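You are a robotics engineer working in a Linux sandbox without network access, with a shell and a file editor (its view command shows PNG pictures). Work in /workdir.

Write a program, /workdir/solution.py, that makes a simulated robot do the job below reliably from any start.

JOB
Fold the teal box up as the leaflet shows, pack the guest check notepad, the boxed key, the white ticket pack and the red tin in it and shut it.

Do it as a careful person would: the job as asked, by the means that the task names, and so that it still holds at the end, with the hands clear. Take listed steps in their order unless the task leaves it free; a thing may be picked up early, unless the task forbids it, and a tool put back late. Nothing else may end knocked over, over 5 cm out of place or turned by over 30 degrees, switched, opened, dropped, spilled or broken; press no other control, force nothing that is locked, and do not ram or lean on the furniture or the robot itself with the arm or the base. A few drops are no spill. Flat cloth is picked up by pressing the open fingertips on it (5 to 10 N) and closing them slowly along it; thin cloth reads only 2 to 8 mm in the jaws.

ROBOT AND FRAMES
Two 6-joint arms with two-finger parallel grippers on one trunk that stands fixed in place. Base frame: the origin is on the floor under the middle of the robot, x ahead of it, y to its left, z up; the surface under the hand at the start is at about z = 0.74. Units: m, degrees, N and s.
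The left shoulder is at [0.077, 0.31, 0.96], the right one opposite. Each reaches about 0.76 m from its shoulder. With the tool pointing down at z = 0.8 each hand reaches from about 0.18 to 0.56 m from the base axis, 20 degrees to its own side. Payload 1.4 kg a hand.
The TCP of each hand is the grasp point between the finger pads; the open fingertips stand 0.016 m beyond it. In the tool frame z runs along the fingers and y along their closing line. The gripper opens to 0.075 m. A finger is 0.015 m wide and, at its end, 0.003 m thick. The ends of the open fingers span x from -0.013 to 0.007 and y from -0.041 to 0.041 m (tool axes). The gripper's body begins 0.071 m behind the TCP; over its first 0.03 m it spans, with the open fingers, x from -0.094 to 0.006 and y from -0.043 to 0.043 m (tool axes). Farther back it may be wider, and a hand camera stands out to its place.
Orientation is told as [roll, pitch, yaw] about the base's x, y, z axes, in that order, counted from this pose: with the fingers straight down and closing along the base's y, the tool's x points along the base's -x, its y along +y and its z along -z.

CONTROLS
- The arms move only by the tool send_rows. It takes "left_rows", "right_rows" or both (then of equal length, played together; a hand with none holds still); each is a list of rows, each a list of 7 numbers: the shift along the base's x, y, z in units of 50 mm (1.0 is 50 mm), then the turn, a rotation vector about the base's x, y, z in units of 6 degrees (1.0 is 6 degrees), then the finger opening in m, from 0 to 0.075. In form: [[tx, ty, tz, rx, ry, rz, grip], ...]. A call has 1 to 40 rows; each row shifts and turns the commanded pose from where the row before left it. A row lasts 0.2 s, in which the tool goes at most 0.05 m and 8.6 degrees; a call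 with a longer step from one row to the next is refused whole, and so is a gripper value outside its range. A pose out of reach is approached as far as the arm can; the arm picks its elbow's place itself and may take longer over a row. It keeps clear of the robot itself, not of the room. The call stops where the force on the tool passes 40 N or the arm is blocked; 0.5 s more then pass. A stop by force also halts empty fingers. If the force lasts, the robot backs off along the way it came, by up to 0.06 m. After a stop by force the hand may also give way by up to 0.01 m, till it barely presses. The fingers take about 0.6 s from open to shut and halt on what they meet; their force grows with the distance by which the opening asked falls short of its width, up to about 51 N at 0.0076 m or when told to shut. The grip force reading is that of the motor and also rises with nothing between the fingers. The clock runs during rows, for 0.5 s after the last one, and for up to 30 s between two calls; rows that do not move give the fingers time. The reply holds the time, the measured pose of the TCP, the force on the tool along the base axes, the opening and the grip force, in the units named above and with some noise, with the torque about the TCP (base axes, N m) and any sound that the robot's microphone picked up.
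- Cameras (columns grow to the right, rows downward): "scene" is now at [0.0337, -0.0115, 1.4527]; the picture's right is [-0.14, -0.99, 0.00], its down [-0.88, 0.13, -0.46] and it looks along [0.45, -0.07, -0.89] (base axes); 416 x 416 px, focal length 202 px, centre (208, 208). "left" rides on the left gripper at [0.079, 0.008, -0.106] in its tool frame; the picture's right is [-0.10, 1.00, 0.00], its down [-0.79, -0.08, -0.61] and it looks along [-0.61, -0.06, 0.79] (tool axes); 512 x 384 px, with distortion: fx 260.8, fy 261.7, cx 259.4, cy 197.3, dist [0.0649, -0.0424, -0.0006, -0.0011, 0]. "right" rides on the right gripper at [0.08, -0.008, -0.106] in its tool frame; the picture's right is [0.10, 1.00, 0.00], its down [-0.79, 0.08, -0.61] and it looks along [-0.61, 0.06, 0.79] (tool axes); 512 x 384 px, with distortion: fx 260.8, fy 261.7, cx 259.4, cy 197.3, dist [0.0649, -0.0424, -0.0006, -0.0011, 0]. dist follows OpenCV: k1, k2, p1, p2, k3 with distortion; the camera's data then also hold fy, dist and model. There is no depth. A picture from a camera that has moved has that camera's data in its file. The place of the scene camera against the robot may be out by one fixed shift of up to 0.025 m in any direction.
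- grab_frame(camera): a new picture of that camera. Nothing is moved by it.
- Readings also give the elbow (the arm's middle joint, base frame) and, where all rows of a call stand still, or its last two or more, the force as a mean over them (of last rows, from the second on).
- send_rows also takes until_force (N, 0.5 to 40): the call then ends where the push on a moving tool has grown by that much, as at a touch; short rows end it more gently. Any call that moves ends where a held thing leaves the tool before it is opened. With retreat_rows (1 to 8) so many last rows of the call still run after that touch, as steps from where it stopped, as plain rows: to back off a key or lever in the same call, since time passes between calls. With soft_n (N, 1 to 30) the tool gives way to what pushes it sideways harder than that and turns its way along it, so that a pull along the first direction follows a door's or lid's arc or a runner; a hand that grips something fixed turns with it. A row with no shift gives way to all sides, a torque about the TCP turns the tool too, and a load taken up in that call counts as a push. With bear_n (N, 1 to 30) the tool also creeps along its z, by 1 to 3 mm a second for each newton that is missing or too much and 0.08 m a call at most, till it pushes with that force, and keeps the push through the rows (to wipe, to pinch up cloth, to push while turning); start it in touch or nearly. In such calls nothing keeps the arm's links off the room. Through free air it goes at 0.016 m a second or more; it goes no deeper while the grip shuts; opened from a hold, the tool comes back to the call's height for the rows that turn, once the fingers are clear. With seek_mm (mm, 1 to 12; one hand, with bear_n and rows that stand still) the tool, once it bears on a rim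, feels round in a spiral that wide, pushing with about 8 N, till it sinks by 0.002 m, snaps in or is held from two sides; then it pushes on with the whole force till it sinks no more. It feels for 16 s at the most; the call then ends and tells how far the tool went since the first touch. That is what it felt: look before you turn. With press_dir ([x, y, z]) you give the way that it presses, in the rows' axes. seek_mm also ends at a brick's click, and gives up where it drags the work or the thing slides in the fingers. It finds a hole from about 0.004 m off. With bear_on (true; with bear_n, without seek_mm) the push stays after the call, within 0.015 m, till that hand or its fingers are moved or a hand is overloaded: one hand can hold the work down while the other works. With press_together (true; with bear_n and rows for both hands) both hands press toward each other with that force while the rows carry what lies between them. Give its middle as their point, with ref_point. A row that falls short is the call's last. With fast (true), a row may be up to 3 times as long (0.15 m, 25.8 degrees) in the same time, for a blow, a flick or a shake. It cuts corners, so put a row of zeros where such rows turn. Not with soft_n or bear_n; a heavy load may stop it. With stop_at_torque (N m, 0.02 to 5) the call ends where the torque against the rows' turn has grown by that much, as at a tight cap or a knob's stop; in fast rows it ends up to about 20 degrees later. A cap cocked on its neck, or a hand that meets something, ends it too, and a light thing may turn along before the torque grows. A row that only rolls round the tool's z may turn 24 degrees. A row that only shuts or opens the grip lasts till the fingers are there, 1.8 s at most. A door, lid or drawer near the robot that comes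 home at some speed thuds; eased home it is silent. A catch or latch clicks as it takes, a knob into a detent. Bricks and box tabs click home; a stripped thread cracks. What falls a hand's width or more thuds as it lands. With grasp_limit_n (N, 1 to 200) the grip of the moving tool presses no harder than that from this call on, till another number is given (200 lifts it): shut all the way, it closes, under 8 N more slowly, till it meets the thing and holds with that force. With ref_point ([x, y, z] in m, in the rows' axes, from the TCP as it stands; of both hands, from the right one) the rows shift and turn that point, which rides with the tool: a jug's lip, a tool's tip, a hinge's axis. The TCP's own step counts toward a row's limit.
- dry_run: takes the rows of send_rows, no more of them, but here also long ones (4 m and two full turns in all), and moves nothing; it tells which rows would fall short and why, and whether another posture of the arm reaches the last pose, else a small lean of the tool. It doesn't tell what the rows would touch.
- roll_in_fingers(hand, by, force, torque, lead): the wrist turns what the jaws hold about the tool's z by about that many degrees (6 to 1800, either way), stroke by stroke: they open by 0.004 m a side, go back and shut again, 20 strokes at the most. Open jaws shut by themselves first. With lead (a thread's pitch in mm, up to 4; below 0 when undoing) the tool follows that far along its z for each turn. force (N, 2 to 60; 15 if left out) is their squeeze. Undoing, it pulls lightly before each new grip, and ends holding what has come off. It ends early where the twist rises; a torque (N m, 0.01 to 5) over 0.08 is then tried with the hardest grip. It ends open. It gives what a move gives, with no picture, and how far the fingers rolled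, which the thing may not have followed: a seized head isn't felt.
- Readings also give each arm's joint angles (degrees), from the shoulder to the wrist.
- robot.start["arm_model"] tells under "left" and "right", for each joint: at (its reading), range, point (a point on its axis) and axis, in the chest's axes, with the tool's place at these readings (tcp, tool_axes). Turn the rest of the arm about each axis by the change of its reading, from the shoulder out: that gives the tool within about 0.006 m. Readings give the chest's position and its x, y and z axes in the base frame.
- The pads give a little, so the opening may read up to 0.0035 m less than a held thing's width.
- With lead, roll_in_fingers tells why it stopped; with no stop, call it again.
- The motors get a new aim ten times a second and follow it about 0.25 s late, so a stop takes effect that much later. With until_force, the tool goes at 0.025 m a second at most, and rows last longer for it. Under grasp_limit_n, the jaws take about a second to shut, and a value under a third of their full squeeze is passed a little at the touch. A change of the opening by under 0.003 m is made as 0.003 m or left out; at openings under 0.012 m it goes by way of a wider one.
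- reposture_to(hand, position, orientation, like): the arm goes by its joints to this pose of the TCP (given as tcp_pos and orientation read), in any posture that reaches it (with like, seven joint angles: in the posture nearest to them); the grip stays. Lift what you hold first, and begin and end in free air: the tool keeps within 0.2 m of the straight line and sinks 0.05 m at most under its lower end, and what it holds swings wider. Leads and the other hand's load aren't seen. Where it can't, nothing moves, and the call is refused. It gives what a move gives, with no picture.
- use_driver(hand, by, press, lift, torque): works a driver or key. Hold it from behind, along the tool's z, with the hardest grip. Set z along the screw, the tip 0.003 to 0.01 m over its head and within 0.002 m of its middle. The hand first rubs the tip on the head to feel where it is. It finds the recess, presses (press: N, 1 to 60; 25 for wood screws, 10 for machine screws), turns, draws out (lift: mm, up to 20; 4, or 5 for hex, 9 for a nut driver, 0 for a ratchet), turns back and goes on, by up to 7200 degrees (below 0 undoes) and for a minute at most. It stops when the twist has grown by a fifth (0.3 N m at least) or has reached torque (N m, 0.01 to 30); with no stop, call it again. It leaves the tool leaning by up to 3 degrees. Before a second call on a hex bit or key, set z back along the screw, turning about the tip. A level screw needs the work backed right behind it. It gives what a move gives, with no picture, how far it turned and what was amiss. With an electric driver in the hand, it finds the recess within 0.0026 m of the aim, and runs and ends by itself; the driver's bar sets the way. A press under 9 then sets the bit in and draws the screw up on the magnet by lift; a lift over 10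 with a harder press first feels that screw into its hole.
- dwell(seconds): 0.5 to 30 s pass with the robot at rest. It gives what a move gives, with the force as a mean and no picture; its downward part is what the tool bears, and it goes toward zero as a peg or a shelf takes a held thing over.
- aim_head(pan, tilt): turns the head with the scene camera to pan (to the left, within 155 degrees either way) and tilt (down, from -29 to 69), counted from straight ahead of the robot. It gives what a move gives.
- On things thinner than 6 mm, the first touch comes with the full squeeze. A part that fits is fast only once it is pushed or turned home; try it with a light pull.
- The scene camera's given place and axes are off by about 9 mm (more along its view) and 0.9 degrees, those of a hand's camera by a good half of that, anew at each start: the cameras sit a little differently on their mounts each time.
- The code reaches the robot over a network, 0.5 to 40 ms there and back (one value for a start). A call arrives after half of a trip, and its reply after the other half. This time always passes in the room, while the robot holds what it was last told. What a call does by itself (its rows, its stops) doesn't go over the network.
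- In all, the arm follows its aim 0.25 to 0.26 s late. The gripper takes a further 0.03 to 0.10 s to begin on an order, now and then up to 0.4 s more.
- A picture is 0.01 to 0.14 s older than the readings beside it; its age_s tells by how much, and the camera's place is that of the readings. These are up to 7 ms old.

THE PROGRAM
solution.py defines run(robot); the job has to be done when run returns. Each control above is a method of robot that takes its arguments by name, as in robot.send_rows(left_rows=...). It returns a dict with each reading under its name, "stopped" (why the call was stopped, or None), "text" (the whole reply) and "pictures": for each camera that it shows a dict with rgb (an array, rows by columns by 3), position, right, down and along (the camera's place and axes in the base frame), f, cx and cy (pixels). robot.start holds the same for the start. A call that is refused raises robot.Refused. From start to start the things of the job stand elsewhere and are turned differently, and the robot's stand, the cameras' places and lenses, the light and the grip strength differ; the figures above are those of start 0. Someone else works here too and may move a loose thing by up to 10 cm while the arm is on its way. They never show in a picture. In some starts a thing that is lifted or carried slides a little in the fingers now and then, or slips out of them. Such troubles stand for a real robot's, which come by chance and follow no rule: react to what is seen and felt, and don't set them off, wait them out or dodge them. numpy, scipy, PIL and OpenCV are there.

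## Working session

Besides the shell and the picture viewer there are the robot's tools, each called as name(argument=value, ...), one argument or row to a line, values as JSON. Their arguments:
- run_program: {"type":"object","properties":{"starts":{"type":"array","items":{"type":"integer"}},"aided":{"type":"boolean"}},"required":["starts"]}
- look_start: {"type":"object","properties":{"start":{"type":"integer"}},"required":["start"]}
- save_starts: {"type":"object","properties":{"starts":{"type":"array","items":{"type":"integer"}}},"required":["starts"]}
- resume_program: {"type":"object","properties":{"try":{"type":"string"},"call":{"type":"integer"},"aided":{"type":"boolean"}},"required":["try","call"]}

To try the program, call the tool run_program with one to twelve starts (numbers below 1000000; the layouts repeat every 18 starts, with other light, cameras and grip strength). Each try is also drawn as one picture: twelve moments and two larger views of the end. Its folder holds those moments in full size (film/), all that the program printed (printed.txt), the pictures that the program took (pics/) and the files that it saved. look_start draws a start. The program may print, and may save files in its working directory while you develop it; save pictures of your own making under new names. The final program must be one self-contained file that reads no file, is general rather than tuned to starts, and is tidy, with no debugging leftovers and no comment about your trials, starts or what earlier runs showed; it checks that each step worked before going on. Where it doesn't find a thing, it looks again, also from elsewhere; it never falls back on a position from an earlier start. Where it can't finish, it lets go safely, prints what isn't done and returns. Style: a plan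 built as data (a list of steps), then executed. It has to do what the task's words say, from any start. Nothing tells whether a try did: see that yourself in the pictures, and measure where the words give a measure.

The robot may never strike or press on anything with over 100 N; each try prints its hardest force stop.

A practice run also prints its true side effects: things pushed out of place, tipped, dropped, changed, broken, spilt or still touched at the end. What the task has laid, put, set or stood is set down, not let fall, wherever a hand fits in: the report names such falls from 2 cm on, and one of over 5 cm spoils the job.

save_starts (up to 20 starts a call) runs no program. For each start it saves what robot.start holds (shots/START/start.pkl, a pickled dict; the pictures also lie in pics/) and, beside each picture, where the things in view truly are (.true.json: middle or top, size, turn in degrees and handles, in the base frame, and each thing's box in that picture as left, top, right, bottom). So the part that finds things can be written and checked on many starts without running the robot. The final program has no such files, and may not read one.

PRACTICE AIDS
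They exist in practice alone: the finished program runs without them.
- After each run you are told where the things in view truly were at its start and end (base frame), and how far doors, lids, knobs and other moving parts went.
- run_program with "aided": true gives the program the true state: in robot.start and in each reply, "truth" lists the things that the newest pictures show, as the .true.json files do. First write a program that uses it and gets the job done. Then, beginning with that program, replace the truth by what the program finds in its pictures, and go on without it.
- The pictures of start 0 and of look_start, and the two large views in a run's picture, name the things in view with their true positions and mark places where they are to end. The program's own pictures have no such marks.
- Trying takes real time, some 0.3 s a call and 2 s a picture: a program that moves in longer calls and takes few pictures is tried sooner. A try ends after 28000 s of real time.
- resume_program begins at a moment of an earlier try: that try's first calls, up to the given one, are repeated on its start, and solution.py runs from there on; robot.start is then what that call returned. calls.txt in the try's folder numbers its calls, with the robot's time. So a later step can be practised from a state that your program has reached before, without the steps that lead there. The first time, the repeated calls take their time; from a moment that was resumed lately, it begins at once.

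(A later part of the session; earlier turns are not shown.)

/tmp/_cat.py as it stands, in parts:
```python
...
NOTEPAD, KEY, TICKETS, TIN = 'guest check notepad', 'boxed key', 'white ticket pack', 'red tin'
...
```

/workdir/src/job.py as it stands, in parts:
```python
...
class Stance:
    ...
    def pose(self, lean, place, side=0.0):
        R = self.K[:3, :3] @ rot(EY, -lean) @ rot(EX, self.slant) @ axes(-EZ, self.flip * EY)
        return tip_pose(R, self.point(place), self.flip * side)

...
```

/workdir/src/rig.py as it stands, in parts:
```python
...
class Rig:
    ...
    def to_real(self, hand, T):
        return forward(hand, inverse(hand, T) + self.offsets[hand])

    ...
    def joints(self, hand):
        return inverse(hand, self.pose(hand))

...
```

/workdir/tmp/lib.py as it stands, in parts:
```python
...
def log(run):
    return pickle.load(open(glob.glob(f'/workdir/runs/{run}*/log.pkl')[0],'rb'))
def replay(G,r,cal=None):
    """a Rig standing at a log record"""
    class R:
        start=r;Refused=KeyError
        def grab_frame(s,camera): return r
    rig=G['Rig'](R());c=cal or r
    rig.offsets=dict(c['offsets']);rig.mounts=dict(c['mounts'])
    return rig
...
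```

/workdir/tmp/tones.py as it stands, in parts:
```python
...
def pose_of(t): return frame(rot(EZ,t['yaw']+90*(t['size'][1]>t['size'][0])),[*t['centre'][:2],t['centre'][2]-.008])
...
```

```bash
cd /workdir && cat old/src5/e17.py old/src5/e18.py old/src5/e19.py old/src5/e21.py old/src5/e23.py; cat tmp/lib.py tmp/mock.py tmp/lay.py
```

```text
THICK = .016
THINGS = {'boxed key': (.146, .038), 'guest check notepad': (.108, .054), 'red tin': (.04, .04), 'white ticket pack': (.064, .032)}
SLOTS = {'boxed key': (0, .040, CARD), 'guest check notepad': (.026, -.017, CARD), 'red tin': (-.056, -.017, CARD),
         'white ticket pack': (.026, -.017, CARD + THICK)}


def thing_points(name, T):
    length, width = THINGS[name]
    return apply(T, block(np.linspace(-.5, .5, int(length / .01) + 2) * length, np.linspace(-.5, .5, 4) * width, (THICK,)))


def locate(job, name):
    job.rig.look('scene')
    t = TRUE[name]
    job.things[name] = job.shift @ frame(rot(EZ, t['yaw'] + 90 * (t['size'][1] > t['size'][0])), [*t['centre'][:2], t['centre'][2] - THICK / 2])
    return job.things[name]


def grips(name):
    length, width = THINGS[name]
    spare = max(length / 2 - .022, 0)
    for slant, along, spin in itertools.product((0, 10, -10, 20, -20, 30, 38, 44), {0, -spare / 2, spare / 2},
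                                                range(0, 360, 30 if length == width else 180)):
        R = rot(EZ, spin) @ rot(EY, -slant) @ DOWN
        yield abs(slant) / 5 + 200 * abs(along), tip_pose(R, [along, 0, .002 + .007 * np.sin(np.radians(abs(slant)))])


def around(job, name):
    return np.vstack([job.obstacles()] + [thing_points(n, T) for n, T in job.things.items() if n != name])


def room_at(job, hand, T, gap, points, lift):
    joints = min(joint_room(hand, shifted(T, z * EZ)) for z in (0, lift))
    if joints < 0:
        return joints - 100
    body = apply(T, np.vstack(hand_parts(gap)[8:]))[:, 2].min() - TABLE
    return min(joints, 1000 * body, *(1000 * hand_clearance(shifted(T, z * EZ), gap, points) + 4 for z in (0, .03, .06)))


def transfers(job, name, start, goals, hands, lift):
    points, width = around(job, name), THINGS[name][1]
    for hand, (cost, G) in itertools.product(hands, grips(name)):
        first = room_at(job, hand, start @ G, min(width + .024, OPEN), points, lift)
        for extra, goal in goals if first > 0 else ():
            yield min(first, room_at(job, hand, goal @ G, width + .006, points, lift)), cost + extra, (hand, G, goal)


def carry(job, name, hand, G, goal, height):
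    rig, width = job.rig, THINGS[name][1]
    T = job.things[name] @ G
    rig.travel({hand: shifted(T, .06 * EZ)}, grip={hand: min(width + .024, OPEN)}, height=TABLE + .19, rest=2)
    rig.look(hand)
    rig.move({hand: [shifted(T, .012 * EZ), shifted(T, -.002 * EZ)]}, step=.025, rest=2)
    print('  at', (apply(inv(job.things[name]) @ rig.pose(hand), [0, 0, TIP]) * 1000).round(), rig.force(hand))
    rig.move({}, grip={hand: 0}, grasp_limit_n=25, rest=2)
    print('  gap', rig.gap(hand))
    T = goal @ G
    rig.travel({hand: shifted(T, .075 * EZ)}, height=height, rest=2)
    rig.look(hand)
    rig.move({hand: [shifted(T, .012 * EZ), shifted(T, -.003 * EZ)]}, step=.02, rest=2)
    print('  down', (apply(inv(goal) @ rig.pose(hand), [0, 0, TIP]) * 1000).round(), rig.force(hand))
    rig.move({}, grip={hand: rig.gap(hand) + .008}, rest=1)
    rig.move({hand: [shifted(T, z * EZ) for z in (.02, .09)]}, step=.03, rest=2)
    rig.look(hand)
    locate(job, name)
    print('  off by', (untwist(inv(goal) @ job.things[name]) * [1000, 1000, 1000, 57, 57, 57]).round())


def pack(job, name):
    rig = job.rig
    turns = range(0, 360, 30 if name == 'red tin' else 180)
    slots = [(0, job.box.T @ frame(rot(EZ, turn), SLOTS[name])) for turn in turns]
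    for _ in range(2):
        start = locate(job, name)
        best = max(transfers(job, name, start, slots, HANDS, .16), key=lambda o: min(o[0], 10) - o[1], default=(-1,))
        if best[0] > 1.5:
            print(name, 'direct', best[:2], best[2][0])
            carry(job, name, *best[2], TABLE + .19)
            return rig.park(best[2][0])
        spots = [(abs(turn) / 30, frame(rot(EZ, turn), [.38, -.01, TABLE])) for turn in range(-90, 91, 30)]
        spots = [(cost, Q @ frame(rot(EZ, half))) for cost, Q in spots for half in (0, 180)
                 if any(o[0] > 1.5 and o[1] < 3 for o in transfers(job, name, Q, slots, HANDS, .16))]
        best = max(transfers(job, name, start, spots, HANDS, .04), key=lambda o: min(o[0], 10) - o[1], default=(-1,))
        print(name, 'relay', best[:2], len(spots))
        carry(job, name, *best[2], TABLE + .05)
        rig.park(best[2][0])


def main(rig):
    job = self = begin(rig)
    rig.park('right')
    job.things = {}
    for name in THINGS:
        locate(job, name)
    for name in THINGS:
        pack(job, name)
    job.observe('scene')


def on_lid(back, lid, radius, down=0.0, flap=90):
    """(outward, up) from the front crease: a spot on the lid's outside, or so far down the flap's."""
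    way = 180 - back - lid
    spot = np.array([-2 * HY, 0]) + polar(LID_Y - HY, 180 - back) + polar(radius, way)
    return spot + (polar(down, way - flap) + polar(CARD / 2, way - flap + 90) if down else polar(CARD / 2, way + 90))


def shut(job):
    rig, hand = job.rig, 'right'
    length = LID_END - LID_Y
    back = job.box.angles['back']
    way = [(45, 5, .125, 15), (60, 15, .12, 15), (75, 30, .115, 10), (82, 50, .112, 0), (85, 62, .112, -12), (86, 68, .112, -20)]
    first = on_lid(back, 0, length) + (-.015, -.015)

    def poses(s):
        return [s.pose(15, first + (0, z), -OPEN / 2) for z in (.06, 0)] + [s.pose(lean, on_lid(b, l, r), -OPEN / 2) for b, l, r, lean in way]

    s = job.choose('lid', [(min(joint_room(hand, T) for T in poses(s)), abs(slant) / 5, s) for flip in (1, -1) for slant in (0, 15, -15)
                           for s in [Stance(job.box, 'front', hand, 0, slant, flip)]])
    path = poses(s)
    rig.travel({hand: path[0]}, grip={hand: OPEN}, height=TABLE + .19)
    for k, T in enumerate(path[1:]):
        rig.move({hand: [T]}, step=.015, rest=1)
        job.trace(s, f'push {k}')
    job.box = job.box.bent({'back': 86, 'lid': 68})
    job.observe(hand, unsure={'back': 4, 'lid': 5})
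    s.anchor(job.box)
    for lid, flap, down in ((68, 104, .024), (74, 104, .024), (78, 100, .02)):
        inner, outer = on_lid(87, lid, .112), on_lid(87, lid, length, down, flap)
        gap, lean = np.linalg.norm(outer - inner), np.degrees(np.arctan2(*(outer - inner)[::-1]))
        rig.move({hand: [s.pose(lean, (inner + outer) / 2)]}, grip={hand: gap}, step=.005, rest=2, grasp_limit_n=200)
        job.trace(s, f'tuck {lid}')
    rig.move({hand: [s.pose(0, on_lid(88, 78, .112), -gap / 2)]}, step=.005, rest=1)
    job.trace(s, 'upright')
    rig.move({hand: [s.pose(8, on_lid(88, 80, .112), -.01)]}, grip={hand: .02}, step=.005, rest=1)
    job.trace(s, 'narrow')
    for force in (0, 5, 15):
        rig.move({hand: [s.pressing(force, 0, on_lid(90, 90, .12), -.01)]}, step=.008, rest=2)
        job.trace(s, f'press {force}')
    rig.call('dwell', seconds=20)
    rig.move({hand: [s.pose(0, on_lid(90, 90, .12) + (0, z), -.01) for z in (0, .01, .08)]}, step=.01, rest=2)
    job.trace(s, 'off')
    rig.park(hand)
    rig.call('dwell', seconds=10)
    job.box = job.box.bent({'back': 90, 'lid': 90})
    job.observe('scene', unsure={'lid': 10})


def main(rig):
    job = self = begin(rig)
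    for name in list(THINGS)[1:]:
        pack(job, name)
    job.observe('scene')
    shut(job)


def on_lid(lid, radius, down=0.0, flap=90, back=90):
    """(outward, up) from the front crease: a spot on the lid's outside, or so far down the flap's."""
    way = 180 - back - lid
    spot = np.array([-2 * HY, 0]) + polar(LID_Y - HY, 180 - back) + polar(radius, way)
    return spot + (polar(down, way - flap) + polar(CARD / 2, way - flap + 90) if down else polar(CARD / 2, way + 90))


def span(s, inner, outer):
    return s.pose(np.degrees(np.arctan2(*(outer - inner)[::-1])), (inner + outer) / 2), min(np.linalg.norm(outer - inner), OPEN)


def tuck(job, s, steps):
    rig, hand = job.rig, s.hand
    length = LID_END - LID_Y
    radius = np.linalg.norm(s.tip(rig, -rig.gap(hand) / 2) - on_lid(0, 0))
    print('radius', radius)
    for lid, flap, down in steps:
        T, gap = span(s, on_lid(lid, radius), on_lid(lid, length, down, flap))
        rig.move({hand: [T]}, grip={hand: gap}, step=.005, rest=2, grasp_limit_n=200)
        job.trace(s, f'tuck {lid} {flap}')
    for outer in ((.003, .072), (.015, .085)):
        T, gap = span(s, on_lid(lid, radius), np.array(outer))
        rig.move({hand: [T]}, grip={hand: gap}, step=.01, rest=2)
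        job.trace(s, 'let go')
    for lid in (82, 86, 90):
        rig.move({hand: [s.pose(12, on_lid(lid, radius), -gap / 2)]}, step=.005, rest=2)
        job.trace(s, f'lower {lid}')
    rig.move({hand: [s.pressing(5, 12, on_lid(lid, radius), -gap / 2)]}, step=.005, rest=2)
    job.trace(s, 'press')
    rig.call('dwell', seconds=10)
    for z in (0, .005, .012, .06):
        rig.move({hand: [s.pose(12, on_lid(90, radius) + (0, z), -gap / 2)]}, step=.01, rest=2)
        job.trace(s, f'off {z}')
    for _ in range(2):
        rig.call('dwell', seconds=10)
        job.trace(s, 'waited')


def main(rig):
    job = begin(rig)
    job.box = true_box().at(job.shift @ true_box().T)
    s = Stance(job.box, 'front', 'right', 0, 15, -1)
    job.box = job.box.bent({'back': 0, 'lid': 0, 'flap': 0, 'wing-': 0, 'wing+': 0})
    tuck(job, s, ((64, 93, .028), (67, 106, .028), (72, 106, .028), (76, 104, .024)))


def on_lid(lid, radius, down=0.0, flap=90, back=90):
    """(outward, up) from the front crease: a spot on the lid's outside, or so far down the flap's."""
    way = 180 - back - lid
    spot = np.array([-2 * HY, 0]) + polar(LID_Y - HY, 180 - back) + polar(radius, way)
    return spot + (polar(down, way - flap) + polar(CARD / 2, way - flap + 90) if down else polar(CARD / 2, way + 90))


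def span(s, inner, outer):
    return s.pose(np.degrees(np.arctan2(*(outer - inner)[::-1])), (inner + outer) / 2), min(np.linalg.norm(outer - inner), OPEN)


def glide(job, s, pairs, pieces=4):
    pairs = np.array(pairs)
    fine = [a + (b - a) * k for a, b in zip(pairs, pairs[1:]) for k in np.linspace(0, 1, pieces + 1)[1:]]
    path, gaps = zip(*(span(s, *pair) for pair in fine))
    job.rig.move({s.hand: path}, grip={s.hand: gaps}, rest=2, grasp_limit_n=200)


def brace(job):
    rig, hand = job.rig, 'left'
    options = []
    for lean, flip in itertools.product((45, 50, 53, 38), (1, -1)):
        R = job.box.T[:3, :3] @ rot(EX, -lean) @ axes(-EZ, flip * EY)
        T = tip_pose(R, apply(job.box.T, [0, HY + .001 + .006 * np.cos(np.radians(lean)), .04]))
        away = shifted(T, job.box.T[:3, :3] @ [0, .03, .01])
        options.append((job.room(hand, [T, away], .06, np.zeros((0, 3))), abs(lean - 50) / 10 + (flip < 0), (away, T)))
    away, T = job.choose('brace', options)
    rig.travel({hand: away}, grip={hand: .06}, height=TABLE + .08)
    rig.move({hand: [T]}, step=.015, rest=1)


def shut(job, braced):
    rig, hand = job.rig, 'right'
    length, radius = LID_END - LID_Y, .116
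    back = job.box.angles['back']
    way = [(45, 2, .125, 15), (65, 4, .122, 15), (88, 8, .12, 10), (90, 30, .118, 5), (90, 48, radius, 0), (90, 60, radius, -5)]
    first = on_lid(0, length, back=back) + (-.015, -.015)

    def poses(s):
        return [s.pose(15, first + (0, z), -OPEN / 2) for z in (.06, 0)] + [s.pose(lean, on_lid(l, r, back=b), -OPEN / 2) for b, l, r, lean in way]

    s = job.choose('lid', [(min(joint_room(hand, T) for T in poses(s)), abs(slant) / 5, s) for flip in (1, -1) for slant in (0, 15, -15)
                           for s in [Stance(job.box, 'front', hand, 0, slant, flip)]])
    path = poses(s)
    rig.travel({hand: path[0]}, grip={hand: OPEN}, height=TABLE + .19)
    for k, T in enumerate(path[1:]):
        rig.move({hand: [T]}, step=.015, rest=1)
        job.trace(s, f'push {k}')
    if braced:
        brace(job)
        job.trace(s, 'braced')
    inner = on_lid(60, radius)
    pairs = [(inner, inner + polar(OPEN, -5))]
    pairs += [(on_lid(lid, radius), on_lid(lid, length, down, flap)) for lid, flap, down in ((62, 62, .036), (64, 85, .034), (66, 106, .032), (72, 106, .03), (76, 104, .026))]
    pairs += [(on_lid(76, radius), outer) for outer in ((.003, .074), (.02, .092))]
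    for k in range(len(pairs) - 1):
        glide(job, s, pairs[k:k + 2])
        job.trace(s, f'tuck {k}')
    gap = rig.grip[hand]
    for lid in (82, 90):
        rig.move({hand: [s.pose(12, on_lid(lid, radius), -gap / 2)]}, step=.005, rest=2)
        job.trace(s, f'lower {lid}')
    rig.move({hand: [s.pressing(5, 12, on_lid(lid, radius), -gap / 2)]}, step=.005, rest=2)
    job.trace(s, 'press')
    rig.call('dwell', seconds=15)
    rig.move({hand: [s.pose(12, on_lid(90, radius) + (0, z), -gap / 2) for z in (0, .01, .09)]}, step=.01, rest=2)
    job.trace(s, 'off')
    if braced:
        rig.move({'left': [shifted(rig.target('left'), job.box.T[:3, :3] @ [0, .04, .02])]})
    for _ in range(3):
        rig.call('dwell', seconds=10)
        job.trace(s, 'waited')


def main(rig):
    job = self = begin(rig)
    job.fold_flap('flap', (0, .02, -.02, .04), 106, ['right'], lean=16)
    job.shift_box('side-', frame(rot(EZ, 24), [.425, -.38, TABLE]))
    tip_back(job)
    press_home(job)
    shut(job, False)


def shut(job):
    rig, hand = job.rig, 'right'
    length, radius = LID_END - LID_Y, .106
    back = job.box.angles['back']
    way = [(45, 2, .125, 15), (65, 4, .122, 15), (88, 8, .122, 10), (90, 30, .122, 8), (90, 48, .122, 5), (90, 63, .122, 5)]
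    first = on_lid(0, length, back=back) + (-.015, -.015)
    inner = on_lid(63, .122)
    pairs = [(inner, inner + polar(OPEN, 5)), (on_lid(63, .119), on_lid(63, length, .034, 45))]
    pairs += [(on_lid(lid, r), on_lid(lid, length, down, flap)) for lid, r, flap, down in ((63, .116, 62, .036), (63, .112, 85, .036), (63, .108, 110, .032), (64, .106, 124, .030), (72, .106, 124, .028), (80, .106, 118, .022))]
    pairs += [(on_lid(80, radius), outer) for outer in ((.003, .068), (.02, .086))]

    def poses(s):
        return [s.pose(15, first + (0, z), -OPEN / 2) for z in (.06, 0)] + [s.pose(lean, on_lid(l, r, back=b), -OPEN / 2) for b, l, r, lean in way]

    s = job.choose('lid', [(min(joint_room(hand, T) for T in poses(s) + [span(s, *p)[0] for p in np.array(pairs)]), abs(slant) / 5, s) for flip in (1, -1) for slant in (0, 15, -15, 25, -25, 32)
                           for s in [Stance(job.box, 'front', hand, 0, slant, flip)]])
    path = poses(s)
    rig.travel({hand: path[0]}, grip={hand: OPEN}, height=TABLE + .19)
    rig.move({hand: path[1:]}, step=.015, rest=1)
    job.trace(s, f'push')
    brace(job)
    job.trace(s, 'braced')
    for k in range(len(pairs) - 1):
        glide(job, s, pairs[k:k + 2])
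        job.trace(s, f'tuck {k} {(np.ravel(pairs[k + 1]) * 1000).round()}')
    gap = rig.grip[hand]
    for lid in (84, 90):
        rig.move({hand: [s.pose(12, on_lid(lid, radius), -gap / 2)]}, step=.005, rest=2)
        job.trace(s, f'lower {lid}')
    rig.move({hand: [s.pressing(5, 12, on_lid(lid, radius), -gap / 2)]}, step=.005, rest=2)
    job.trace(s, 'press')
    rig.call('dwell', seconds=15)
    rig.move({hand: [s.pose(12, on_lid(90, radius) + (0, z), -gap / 2) for z in (0, .01, .09)]}, step=.01, rest=2)
    job.trace(s, 'off')
    rig.move({'left': [shifted(rig.target('left'), job.box.T[:3, :3] @ [0, .04, .02])]})
    for _ in range(2):
        rig.call('dwell', seconds=15)
        job.trace(s, 'waited')


def main(rig):
    job = self = begin(rig)
    shut(job)
import sys,pickle,glob,os
CORE=open('/workdir/src/ORDER').read().split()
def load(*files):
    src=''.join(open('/workdir/src/'+f).read() for f in files)
    g={}; open('/tmp/_cat.py','w').write(src); exec(compile(src,'/tmp/_cat.py','exec'),g); return {k:v for k,v in g.items() if not k.startswith('__')}
def log(run):
    return pickle.load(open(glob.glob(f'/workdir/runs/{run}*/log.pkl')[0],'rb'))
def replay(G,r,cal=None):
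    """a Rig standing at a log record"""
    class R:
        start=r;Refused=KeyError
        def grab_frame(s,camera): return r
    rig=G['Rig'](R());c=cal or r
    rig.offsets=dict(c['offsets']);rig.mounts=dict(c['mounts'])
    return rig
def view_of(G,r,cal=None):
    return replay(G,r,cal).look(r['args']['camera'])
TN = {'front': 'front wall', 'top': 'wall top', 'inner': 'inner wall', 'back': 'back wall', 'lid': 'lid', 'flap': 'lid flap'}
for _n, _w in (('-', 'left'), ('+', 'right')):
    TN.update({'side' + _n: _w + ' side', 'wing' + _n: _w + ' lid wing', 'front ear' + _n: _w + ' front ear', 'back ear' + _n: _w + ' back ear'})
def tbox(G,r):
    T=r['true'];b=T['teal box']
    return G['Box'](G['frame'](G['rot'](G['EZ'],b['yaw']),[*b['centre'][:2],.74]),{n:T.get('teal box '+t,{}).get('now',0.) for n,t in TN.items()})
def draw(G,v,box,sc=1.0,label=''):
    import cv2,numpy as np
    im=cv2.resize(v.rgb,None,fx=sc,fy=sc,interpolation=cv2.INTER_CUBIC)
    k,P,uv,out=G['rim_in_view'](v,box)
    if len(k):
        o,f=G['rim_offsets'](v,k,uv,out,3)
        for p,a,b in zip(uv,o,f): cv2.circle(im,tuple(int(x) for x in((p+.5)*sc-.5)*4),int(4*max(sc*.7,1)),(255,255,0) if b and abs(a)<1.2 else (255,0,0),-1,shift=2)
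    cv2.putText(im,label,(3,14),0,.5,(255,0,255),2)
    return im
def sheet(ims,cols,out='/workdir/tmp/a.png'):
    import cv2,numpy as np
    H=max(i.shape[0] for i in ims);W=max(i.shape[1] for i in ims)
    ims=[cv2.copyMakeBorder(i,0,H-i.shape[0],0,W-i.shape[1],0) for i in ims]
    while len(ims)%cols: ims.append(ims[0]*0)
    cv2.imwrite(out,np.vstack([np.hstack(ims[i:i+cols]) for i in range(0,len(ims),cols)])[...,::-1])
def job_at(G,run,n):
    """Job and Rig as they stood after call n of a run"""
    r=log(run)[n-1]; a=r['after']; rig=replay(G,r,a); rig.aim=a['aim']; job=G['Job'](rig)
    vars(job).update({k:G['Box'](*v[1:]) if isinstance(v,tuple) and len(v)==3 and isinstance(v[0],str) else v for k,v in a['job'].items()})
    return job
"""Runs solution.py against a stand-in robot that only follows rows (no physics): mock.py RUN CALL"""
import sys,os; sys.path.insert(0,'/workdir/tmp')
from lib import *
import numpy as np
from scipy.spatial.transform import Rotation as Rot
L=log(sys.argv[1])[:int(sys.argv[2])]
g={}; exec(compile(open('/workdir/solution.py').read(),'solution.py','exec'),g)
class Mock:
    class Refused(Exception): pass
    def __init__(s):
        s.start=s.r={k:v for k,v in L[-1].items() if k not in('after','args','truth','pictures')}; s.pics={}; s.truth=list(L[-1]['after']['true'].values())
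        for r in L: s.pics.update(r.get('pictures') or {})
        st=pickle.load(open('/workdir/shots/0/start.pkl','rb'))['pictures']; s.pics={**st,**s.pics}
        s.aim=dict(L[-1]['after']['aim'])
    def reply(s,**k): return {**s.r,'text':'','stopped':None,**k}
    def send_rows(s,**kw):
        for h in ('left','right'):
            for row in kw.get(h+'_rows',[]):
                assert np.linalg.norm(row[:3])<=1.0001 and np.linalg.norm(row[3:6])*6<=8.6 and 0<=row[6]<=.075,row
                T=s.aim[h]; s.aim[h]=T=g['frame'](Rot.from_rotvec(np.array(row[3:6])*6,degrees=True).as_matrix()@T[:3,:3],T[:3,3]+np.array(row[:3])*.05)
                s.r[h+'_tcp_pos']=T[:3,3]; s.r[h+'_orientation']=Rot.from_matrix(T[:3,:3]@g['DOWN']).as_euler('xyz',degrees=True); s.r[h+'_finger_gap']=max(row[6],.001)
        return s.reply()
    def grab_frame(s,camera): return s.reply(pictures={camera:s.pics[camera]},truth=s.truth)
    def dwell(s,**k): return s.reply()
    aim_head=dwell
os.chdir('/tmp'); g['run'](Mock())
import sys; sys.path.insert(0,'tmp')
from lib import *
import numpy as np, json
G=load(*CORE); globals().update(G)
IT={'guest check notepad':'N','boxed key':'K','white ticket pack':'T','red tin':'R'}
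def things(k):
    d={}
    for c in ('left','right','scene'):
        for t in json.load(open(f'/workdir/shots/{k}/pics/000_{c}.true.json'))['things']: d[t['name']]=t
    return d
if __name__=='__main__':
  for k in range(18):
    d=things(k); b=d['teal box']; out=f"{k:2d} box {b['centre'][0]:.2f},{b['centre'][1]:.2f},{b['yaw']:.0f} "
    for n,c in IT.items():
        if n not in d: out+=f' {c}:? '; continue
        t=d[n]; yaw=t['yaw']+(90 if t['size'][1]>t['size'][0] else 0)
        res=''
        for hand in HANDS:
            best=None
            for slant in (0,10,-10,20,-20,30,-30,40,-40):
                for y in ((yaw,yaw+180) if c!='R' else range(0,360,30)):
                    R=rot(EZ,y)@rot(EY,slant)@DOWN
                    T=tip_pose(R,[*t['centre'][:2],.744])
                    if min(joint_room(hand,T),joint_room(hand,shifted(T,.05*EZ)))>4 and best is None: best=slant
            res+=f"{hand[0]}{'-' if best is None else best} "
        out+=f" {c}:{t['centre'][0]:.2f},{t['centre'][1]:.2f},{yaw%180:.0f} {res}"
    print(out)
```

```bash
cd /workdir; cat tmp/t_table.py tmp/t_hand.py; python3 tmp/lay.py; ls runs | tail -5; ls runs/056*; cat old/src5/e22.py
```

```text
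import sys; sys.path.insert(0,'tmp')
import lib; lib.CORE[:]='kin.py body.py cam.py box.py fit.py rig.py table.py'.split()
from tones import *
import time
ims=[]
for k in range(18):
    d=things(k); b=d['teal box']; v=shot(k,'scene')
    box,_=place_by_outline(v,Box(level(*b['centre'][:2],b['yaw'])),range(-6,7,2),.06)
    off=box.T[:3,3]-[*b['centre'][:2],TABLE]
    mat=mat_colour([v],box); tb=Table(v,mat,box); out=f'{k:2d} front {tb.front:.3f} left {tb.left:.3f} '; found={}
    t0=time.time()
    for n in SIZES:
        T,sc=find_thing(v,mat,n,np.array([.48,0,TABLE]),.36,.003,lambda P: tb.inset(P)>-.005)
        e=untwist(inv(shifted(pose_of(d[n]),off))@T) if n in d else np.full(6,9)
        out+=f' {IT[n]} {sc:.2f} {np.hypot(*e[:2])*1000:.0f}/{(np.degrees(e[5])+90)%180-90 if n!=TIN else 0:.0f}'
        if np.hypot(*e[:2])<.03: found[n]=T
    print(out)
    tb.mark_obstacles(found)
    P=grid(frame(None,[0,0,TABLE]),np.arange(.80,.12,-.004),np.arange(.48,-.8,-.004)); im=sample(v.rgb,v.project(P)).copy()
    im[tb.clearance(P)<.001,0]=255; im[tb.clearance(P+[0,0,.1])<.001,2]=255; im[abs(tb.inset(P))<.002]=(255,255,0); ims.append(im)
sheet(ims,4)
import sys; sys.path.insert(0,'tmp')
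import lib; lib.CORE[:]='kin.py body.py cam.py box.py fit.py rig.py table.py'.split()
from tones import *
import time
C=log('014'); L=log('052'); cal=L[400]
shift=cal['after']['job']['shift']
flat=Box(shift@tbox(G,[r for r in C if r['control']=='grab_frame'][0]).T)
mats={c:mat_colour([view_of(G,r,cal) for r in C[:36] if r['control']=='grab_frame' and r['args']['camera']==c],flat) for c in ('left','right','scene')}
print(mats); ims=[]
for n,name in [(379,NOTEPAD),(387,NOTEPAD),(392,NOTEPAD),(400,NOTEPAD),(403,NOTEPAD),(405,KEY),(410,KEY),(418,KEY),(421,KEY),(423,TICKETS),(431,TICKETS),(436,TICKETS),(444,TICKETS),(447,TICKETS),(449,TIN),(457,TIN),(462,TIN),(470,TIN),(473,TIN)]:
    r=L[n-1]; v=view_of(G,r); t=[x for x in L[n:n+3]+[r] if 'true' in x][0]['true'][name]; Tt=shift@pose_of(t); t0=time.time()
    T,sc=find_thing(v,mats[v.camera],name,Tt[:3,3]+[.02,-.01,0],.12,.002)
    e=untwist(inv(Tt)@T); print(n,v.camera,IT[name],round(sc,2),(e[:2]*1000).round(),round((np.degrees(e[5])+90)%180-90),round(time.time()-t0,2))
    if v.camera!='scene':
        im=v.rgb.copy(); cv2.polylines(im,[v.project(footprint(name,shifted(T,THICK*EZ))).astype(np.int32)],True,(255,0,255),2); ims.append(cv2.resize(im,None,fx=.5,fy=.5,interpolation=cv2.INTER_AREA))
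sheet(ims,5)
052_start0
053_start0
054_start0
055_start0
056_start0
calls.txt
film
film.png
log.pkl
pics
printed.txt
solution.py

SLOTS = {'guest check notepad': (0, .035, CARD), 'boxed key': (0, -.025, CARD), 'white ticket pack': (0, -.025, CARD + THICK), 'red tin': (0, .035, CARD + THICK)}


def carry(job, name, hand, G, goal, height):
    rig, width = job.rig, THINGS[name][1]
    for _ in range(3):
        before = job.things[name]
        T = before @ G
        rig.travel({hand: shifted(T, .06 * EZ)}, grip={hand: min(width + .024, OPEN)}, height=TABLE + .19, rest=2)
        rig.look(hand)
        locate(job, name)
        if np.linalg.norm(job.things[name][:3, 3] - before[:3, 3]) < .004:
            break
        print('  moved', name)
        return False
    rig.move({hand: [shifted(T, .012 * EZ), shifted(T, -.002 * EZ)]}, step=.025, rest=2)
    rig.move({}, grip={hand: 0}, grasp_limit_n=25, rest=2)
    print('  gap', rig.gap(hand))
    T = goal @ G
    rig.travel({hand: shifted(T, .075 * EZ)}, height=height, rest=2)
    rig.move({hand: [shifted(T, .012 * EZ), shifted(T, -.007 * EZ)]}, step=.02, rest=2)
    rig.move({}, grip={hand: rig.gap(hand) + .008}, rest=1)
    rig.move({hand: [shifted(T, z * EZ) for z in (.02, .09)]}, step=.03, rest=2)
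    rig.look(hand)
    locate(job, name)
    print('  off by', (untwist(inv(goal) @ job.things[name]) * [1000, 1000, 1000, 57, 57, 57]).round())
    return True


def pack(job, name):
    rig = job.rig
    turns = range(0, 360, 30 if name == 'red tin' else 180)
    slots = [(0, job.box.T @ frame(rot(EZ, turn), SLOTS[name])) for turn in turns]
    for _ in range(5):
        start = locate(job, name)
        best = max(transfers(job, name, start, slots, HANDS, .16), key=lambda o: min(o[0], 10) - o[1], default=(-1,))
        if best[0] > 1.5:
            print(name, 'direct', best[:2], best[2][0])
            done = carry(job, name, *best[2], TABLE + .19)
            rig.park(best[2][0])
            if done:
                return
            continue
        spots = [(abs(turn) / 30, frame(rot(EZ, turn), [.38, -.01, TABLE])) for turn in range(-90, 91, 30)]
        spots = [(cost, Q @ frame(rot(EZ, half))) for cost, Q in spots for half in (0, 180)
                 if any(o[0] > 1.5 and o[1] < 3 for o in transfers(job, name, Q, slots, HANDS, .16))]
        best = max(transfers(job, name, start, spots, HANDS, .04), key=lambda o: min(o[0], 10) - o[1], default=(-1,))
        print(name, 'relay', best[:2], len(spots))
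        carry(job, name, *best[2], TABLE + .05)
        rig.park(best[2][0])


def main(rig):
    job = self = begin(rig)
    rig.park('right')
    job.things = {}
    for name in SLOTS:
        locate(job, name)
    for name in SLOTS:
        pack(job, name)
    job.observe('scene')
    shut(job, False)
    rig.park('right')
    job.observe('scene')Traceback (most recent call last):
  File "/workdir/tmp/lay.py", line 4, in <module>
    G=load(*CORE); globals().update(G)
  File "/workdir/tmp/lib.py", line 4, in load
    src=''.join(open('/workdir/src/'+f).read() for f in files)
  File "/workdir/tmp/lib.py", line 4, in <genexpr>
    src=''.join(open('/workdir/src/'+f).read() for f in files)
                ~~~~^^^^^^^^^^^^^^^^^^^
FileNotFoundError: [Errno 2] No such file or directory: '/workdir/src/pack.py'
```

View /workdir/start0/pics/000_scene.png

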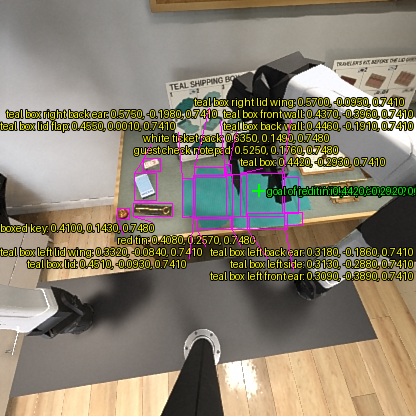

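```bash
cd /workdir && cat tmp/tones.py; touch src/pack.py src/shut.py src/plan.py; sed -i "s/^import lib; lib.CORE.*$//" tmp/t_hand.py; python3 tmp/t_hand.py; python3 tmp/lay.py
```

```text
import sys; sys.path.insert(0,'tmp')
from lay import *
SZ={'boxed key': (.146, .038), 'guest check notepad': (.108, .054), 'red tin': (.04, .04), 'white ticket pack': (.064, .032)}
def pose_of(t): return frame(rot(EZ,t['yaw']+90*(t['size'][1]>t['size'][0])),[*t['centre'][:2],t['centre'][2]-.008])
def shot(k,cam):
    st=pickle.load(open(f'/workdir/shots/{k}/start.pkl','rb'))
    class R:
        start=st;Refused=KeyError
        def grab_frame(s,camera): return st
    return Rig(R()).look(cam)
def ring_colour(v,box):
    P=grid(box.T,np.arange(-.2,.2,.005),np.arange(-.23,.37,.005)).reshape(-1,3)
    xy=apply(inv(box.T),P)[:,:2]
    d=np.max([depth_inside(PANELS[n][3],xy) for n in NAMES],0)
    uv=v.project(P[(d<-.012)&(d>-.05)])[None]
    c=sample(v.smooth,uv)[0][(sample(v.free,uv)[0]>0)&(sample(v.teal,uv)[0]<.15)]
    return np.median(c,0),len(c)
def tones(rgb,mat):
    c=np.log((rgb+8)/(mat+8)); return np.stack([c.mean(-1),c[...,0]-c[...,1],c[...,2]-c[...,1]],-1)
if __name__=='__main__':
  for k in range(18):
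    d=things(k); v=shot(k,'scene'); b=d['teal box']; box,_=place_by_outline(v,Box(frame(rot(EZ,b['yaw']),[*b['centre'][:2],TABLE])),range(-4,5,2),.04)
    off=box.T[:3,3]-[*b['centre'][:2],TABLE]
    mat,n=ring_colour(v,box); out=f'{k:2d} {mat.round()} '
    for name,(L,W) in SZ.items():
        if name not in d: continue
        uv=v.project(grid(shifted(pose_of(d[name]),off+[0,0,.016]),np.linspace(-.3,.3,9)*L,np.linspace(-.25,.25,5)*W))
        if sample(v.free,uv).min()>0: out+=IT[name]+str(np.median(tones(sample(v.smooth,uv),mat).reshape(-1,3),0).round(2))+' '
    uv=v.project(grid(box.T,np.linspace(-.08,.08,9),np.linspace(-.1,.25,20))); f=sample(v.free,uv)>0
    print(out,'C',np.median(tones(sample(v.smooth,uv),mat)[f],0).round(2))
  print({n:d[n]['size'] for n in SZ})
{'left': array([138.38588, 137.42567, 118.31741], dtype=float32), 'right': array([148.3141 , 149.49437, 130.9718 ], dtype=float32), 'scene': array([131.21611, 134.43658, 117.72946], dtype=float32)}
379 left N 1.36 [-6.  0.] -1 0.1
387 left N 1.37 [ 0. -0.] 0 0.09
392 right N 1.28 [-2. -2.] 0 0.09
400 right N 1.31 [-1. -2.] -1 0.1
403 scene N 1.49 [-1. -2.] -1 0.08
405 right K 1.43 [-9.  7.] 0 0.09
410 right K 1.58 [-6. -1.] 0 0.09
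418 right K 0.87 [7. 1.] 0 0.08
421 scene K 0.82 [-1. -6.] 0 0.08
423 left T 1.64 [-26. -14.] -2 0.05
431 left T 0.92 [-6. -0.] 4 0.05
436 right T 1.44 [-4. -4.] -2 0.05
444 right T 0.78 [0. 0.] -5 0.05
447 scene T 0.93 [-2. -4.] -2 0.05
449 left R 1.51 [-1. -4.] 7 0.02
457 left R 1.61 [-2. -4.] 0 0.02
462 right R 1.58 [-2. -4.] 0 0.02
470 right R 0.79 [0. 0.] 69 0.02
473 scene R 0.6 [-3. -1.] 69 0.02
 0 box 0.44,-0.29,-3  N:0.53,0.18,19 l0 r-  K:0.41,0.14,79 l0 r-20  T:0.64,0.15,110 l-40 r-  R:0.41,0.26,173 l0 r-40 
 1 box 0.34,-0.28,16  N:0.36,0.09,94 l0 r0  K:0.24,0.06,99 l0 r0  T:0.50,0.05,116 l-10 r-  R:0.49,-0.05,38 l20 r0 
 2 box 0.43,-0.27,21  N:0.49,0.12,97 l0 r-  K:0.37,0.10,131 l0 r0  T:0.57,0.02,49 l- r-30  R:0.67,0.03,62 l- r- 
 3 box 0.40,-0.25,6  N:0.55,0.14,7 l-10 r-  K:0.37,0.18,72 l0 r-30  T:0.57,0.24,122 l-10 r-  R:0.51,0.06,167 l0 r-30 
 4 box 0.40,-0.26,-18  N:0.47,0.19,96 l0 r-  K:0.37,0.24,102 l0 r-40  T:0.54,0.30,6 l-10 r-  R:0.56,0.09,145 l10 r-40 
 5 box 0.42,-0.18,-167  N:0.52,0.14,11 l-10 r-40  K:0.36,0.15,172 l0 r0  T:0.65,0.15,66 l- r-  R:0.63,0.07,70 l-30 r- 
 6 box 0.39,-0.21,-169  N:0.50,0.14,25 l0 r-40  K:0.34,0.12,120 l0 r0  T:0.62,0.13,20 l-30 r-  R:0.50,0.00,136 l0 r0 
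 7 box 0.45,-0.28,-9  N:0.47,0.11,26 l0 r-30  K:0.34,0.01,90 l0 r0  T:0.71,0.14,6 l- r-  R:0.60,0.15,162 l-20 r- 
 8 box 0.38,-0.39,2  N:0.38,0.04,49 l0 r0  K:0.62,0.06,48 l- r-  T:0.50,0.13,172 l0 r-  R:0.52,-0.06,4 l-30 r0 
 9 box 0.49,-0.33,38  N:0.55,0.13,99 l0 r-  K:0.40,0.09,91 l0 r-10  T:0.68,0.04,152 l- r-  R:0.52,0.01,32 l0 r10 
10 box 0.37,-0.30,23  N:0.45,0.14,99 l0 r-40  K:0.30,0.18,94 l0 r-20  T:0.55,0.19,27 l-10 r-  R:0.23,0.11,173 l0 r0 
11 box 0.46,-0.28,1  N:0.45,0.15,123 l0 r-  K:0.33,0.18,108 l0 r-20  T:0.65,0.21,124 l-40 r-  R:0.55,0.23,95 l0 r- 
12 box 0.34,-0.28,-9  N:0.56,0.02,151 l-30 r40  K:0.25,0.08,81 l0 r0  T:0.40,0.13,170 l0 r10  R:0.24,-0.06,35 l0 r0 
13 box 0.41,-0.34,3  N:0.37,0.12,121 l0 r0  K:0.26,0.08,91 l0 r0  T:0.46,0.02,81 l0 r-10  R:0.51,0.14,125 l0 r-40 
14 box 0.38,-0.25,1  N:0.37,0.16,71 l0 r-20  K:0.37,0.27,173 l0 r-  T:0.54,0.11,147 l-10 r-  R:0.46,0.17,98 l0 r-30 
15 box 0.39,-0.19,-18  N:0.44,0.12,0 l0 r-30  K:0.32,0.12,63 l0 r-10  T:0.61,0.14,1 l-30 r-  R:0.60,0.23,119 l10 r- 
16 box 0.43,-0.28,15  N:0.46,0.15,62 l0 r-30  K:0.33,0.16,107 l0 r-20  T:0.55,0.19,70 l0 r-  R:0.67,0.08,168 l-40 r- 
17 box 0.40,-0.27,18  N:0.43,0.20,75 l0 r-40  K:0.32,0.17,115 l0 r-20  T:0.57,0.21,171 l-10 r-  R:0.55,0.07,68 l10 r-40 
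```

View /workdir/tmp/a.png

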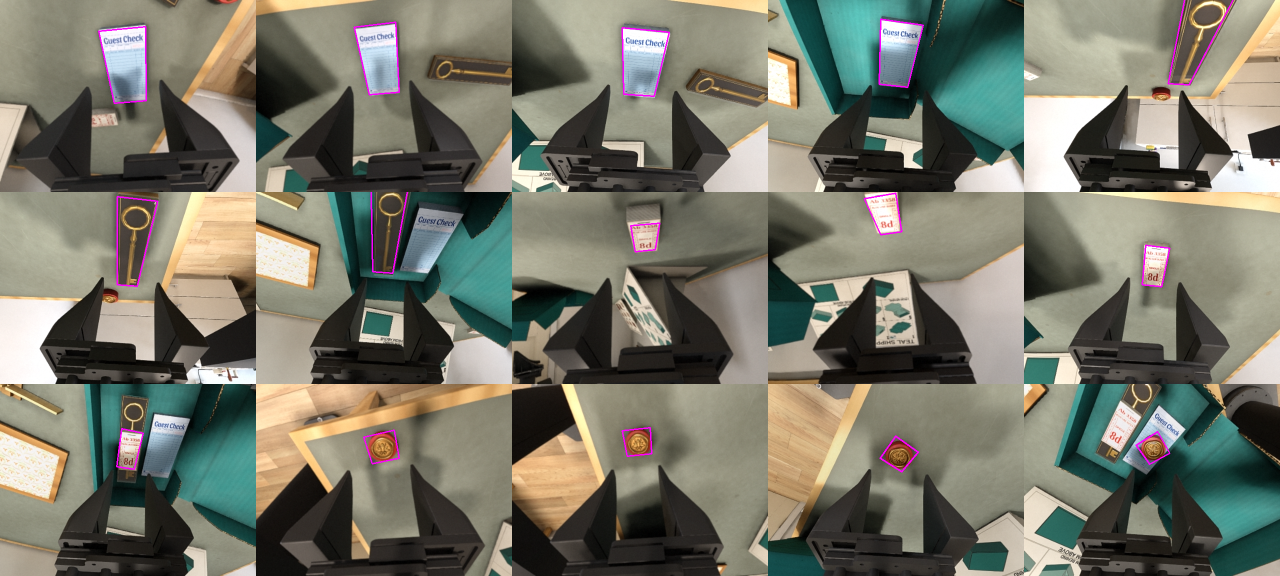

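```bash
cd /workdir && cat > tmp/q.py <<'E'
import sys; sys.path.insert(0,'tmp')
from tones import *
L=log('052'); shift=L[400]['after']['job']['shift']
for n in range(421,432):
    r=L[n-1]; rig=replay(G,r); h='left'
    T=rig.pose(h); A=rig.to_real(h,r['after']['aim'][h])
    print(n,r['control'],r['args'].get('camera',''),T[:3,3].round(3),'aim',A[:3,3].round(3),rig.joints(h).round(),np.round(r['left_joint angles']),round(r['left_finger_gap'],4),r['stopped'], (shift@pose_of(r['true'][TICKETS]))[:3,3].round(3) if 'true' in r else '', r['pictures'][r['args']['camera']].get('age_s') if 'pictures' in r else '')
E
python3 tmp/q.py
```

```text
421 grab_frame scene [0.241 0.45  1.   ] aim [0.24 0.45 1.  ] [-38.   2.  98.  80.  90.  -8.] [-39.   1.   0.  98.  82.  89.  -8.] 0.0614 None [0.638 0.146 0.74 ] 0.121
422 send_rows  [0.635 0.157 0.825] aim [0.635 0.157 0.818] [  7.  70.  36.  51.  52. -55.] [  6.  69.   0.  36.  52.  50. -56.] 0.0564 None  
423 grab_frame left [0.635 0.157 0.825] aim [0.635 0.157 0.818] [  7.  70.  36.  51.  52. -55.] [  6.  69.   0.  36.  52.  50. -56.] 0.0564 None [0.638 0.146 0.74 ] 0.117
424 grab_frame scene [0.635 0.157 0.825] aim [0.635 0.157 0.818] [  7.  70.  36.  51.  52. -55.] [  6.  69.   0.  36.  52.  50. -56.] 0.0564 None [0.638 0.146 0.74 ] 0.118
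425 send_rows  [0.636 0.157 0.76 ] aim [0.635 0.157 0.756] [  7.  75.  41.  41.  52. -55.] [  6.  74.   0.  41.  43.  50. -56.] 0.0564 None  
426 send_rows  [0.636 0.157 0.759] aim [0.635 0.157 0.756] [  7.  75.  41.  41.  52. -55.] [  6.  74.   0.  41.  42.  50. -56.] 0.031 None  
427 send_rows  [ 0.368 -0.01   0.831] aim [ 0.369 -0.01   0.833] [ 54.  28. 111.  12. 124.  44.] [ 53.  28.   0. 112.  14. 122.  44.] 0.031 None  
428 send_rows  [ 0.372 -0.014  0.761] aim [ 0.369 -0.01   0.751] [ 54.  39. 115.  -4. 124.  45.] [ 54.  38.   0. 115.  -2. 123.  44.] 0.031 None  
429 send_rows  [ 0.371 -0.014  0.76 ] aim [ 0.369 -0.01   0.751] [ 54.  39. 115.  -4. 124.  45.] [ 54.  38.   0. 115.  -3. 123.  44.] 0.0391 None  
430 send_rows  [ 0.368 -0.009  0.846] aim [ 0.369 -0.01   0.848] [ 54.  26. 111.  14. 124.  44.] [ 53.  25.   0. 111.  16. 123.  44.] 0.0391 None  
431 grab_frame left [ 0.368 -0.009  0.846] aim [ 0.369 -0.01   0.848] [ 54.  26. 111.  14. 124.  44.] [ 53.  25.   0. 111.  16. 123.  44.] 0.0391 None [ 0.382 -0.012  0.74 ] 0.129
```

```bash
cd /workdir && du -sh runs; df -h . | tail -1; ls runs/052*/pics | head -8; ls -la runs/052*; head -5 runs/052*/calls.txt; tail -3 runs/052*/calls.txt; python3 - <<'E'
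import sys; sys.path.insert(0,'tmp')
from lib import *
L=log('052'); r=L[422]; print(r.keys()); print(r['pictures']['left'].keys()); print(r['text']); print(L[421]['text']); print([ (t['name']) for t in r['truth']])
E
```

```text
1.2G	runs
/dev/vda        252G  2.6G   79G   4% /
415_scene.json
415_scene.png
417_scene.json
417_scene.png
418_scene.json
418_scene.png
419_scene.json
419_scene.png
total 37512
drwxr-xr-x  4 agent agent     4096 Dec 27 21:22 .
drwxr-xr-x 60 agent agent     4096 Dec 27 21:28 ..
-rw-r--r--  1 agent agent    11393 Jan  1  1970 calls.txt
drwxr-xr-x  2 agent agent     4096 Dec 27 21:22 film
-rw-r--r--  1 agent agent  1232375 Jan  1  1970 film.png
-rw-r--r--  1 agent agent 37066879 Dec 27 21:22 log.pkl
drwxr-xr-x  2 agent agent     4096 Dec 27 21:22 pics
-rw-r--r--  1 agent agent     4109 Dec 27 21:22 printed.txt
-rw-r--r--  1 agent agent    73219 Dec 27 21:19 solution.py
1 3.0 s send_rows
2 4.0 s aim_head
3 4.1 s grab_frame
4 4.6 s grab_frame
5 7.6 s send_rows
517 853.5 s grab_frame
518 855.5 s send_rows
519 855.5 s grab_frame
dict_keys(['stopped', 'text', 'clock', 'left_tcp_pos', 'left_orientation', 'left_contact_force', 'left_wrist_torque', 'left_finger_gap', 'left_grip_force', 'left_joint angles', 'left_elbow', 'right_tcp_pos', 'right_orientation', 'right_contact_force', 'right_wrist_torque', 'right_finger_gap', 'right_grip_force', 'right_joint angles', 'right_elbow', 'chest position', 'chest axes', 'head pan, tilt', 'stops so far', 'taken', 'arm_model', "right joints allow a turn about the tool's z of", 'left_mean force', 'right_mean force', "left joints allow a turn about the tool's z of", 'pictures', 'truth', 'true', 'control', 'args', 'aim', 'offsets', 'mounts', 'stack', 'after'])
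dict_keys(['position', 'right', 'down', 'along', 'f', 'cx', 'cy', 'fy', 'dist', 'model', 'age_s', 'rgb'])
taken
clock: 685.1
left_tcp_pos: [0.6296, 0.1604, 0.8272]
left_orientation: [-1.6, -44.5, -69.5]
left_contact_force: [-8.0, 0.8, -0.3]
left_mean force: [-3.18, 0.41, -0.54]
left_wrist_torque: [0.02, -0.05, 0.02]
left_finger_gap: 0.0564
left_grip_force: 0.1
left_joint angles: [6.1, 69.4, 0.0, 36.1, 52.4, 50.3, -56.0]
left_elbow: [0.326, 0.2711, 1.0529]
right_tcp_pos: [0.2384, -0.4451, 0.996]
right_orientation: [3.0, 1.2, -28.4]
right_contact_force: [-0.3, -0.2, -0.2]
right_mean force: [0.11, 0.34, -0.37]
right_wrist_torque: [0.01, -0.03, 0.03]
right_finger_gap: 0.0456
right_grip_force: 0.0
right_joint angles: [-39.1, 1.8, 0.0, 99.4, 80.6, 87.3, -10.7]
right_elbow: [0.0821, -0.3181, 1.224]
left joints allow a turn about the tool's z of: [60.0, -10.0]
chest position: [-0.0001, 0.0, 0.9599]
chest axes: [[1.0, 0.0, 0.0], [0.0, 1.0, 0.0], [0.0, 0.0, 1.0]]
head pan, tilt: [-9.9, 60.1]
stops so far: 2, the hardest at 40 N
['teal box', 'guest check notepad', 'teal box inside', 'boxed key', 'white ticket pack', 'red tin', 'teal box left side', 'teal box left lid wing', 'teal box left back ear', 'teal box wall top', 'teal box inner wall', 'teal box front wall', 'teal box lid', 'teal box back wall', 'short divider', 'teal box lid flap']
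```

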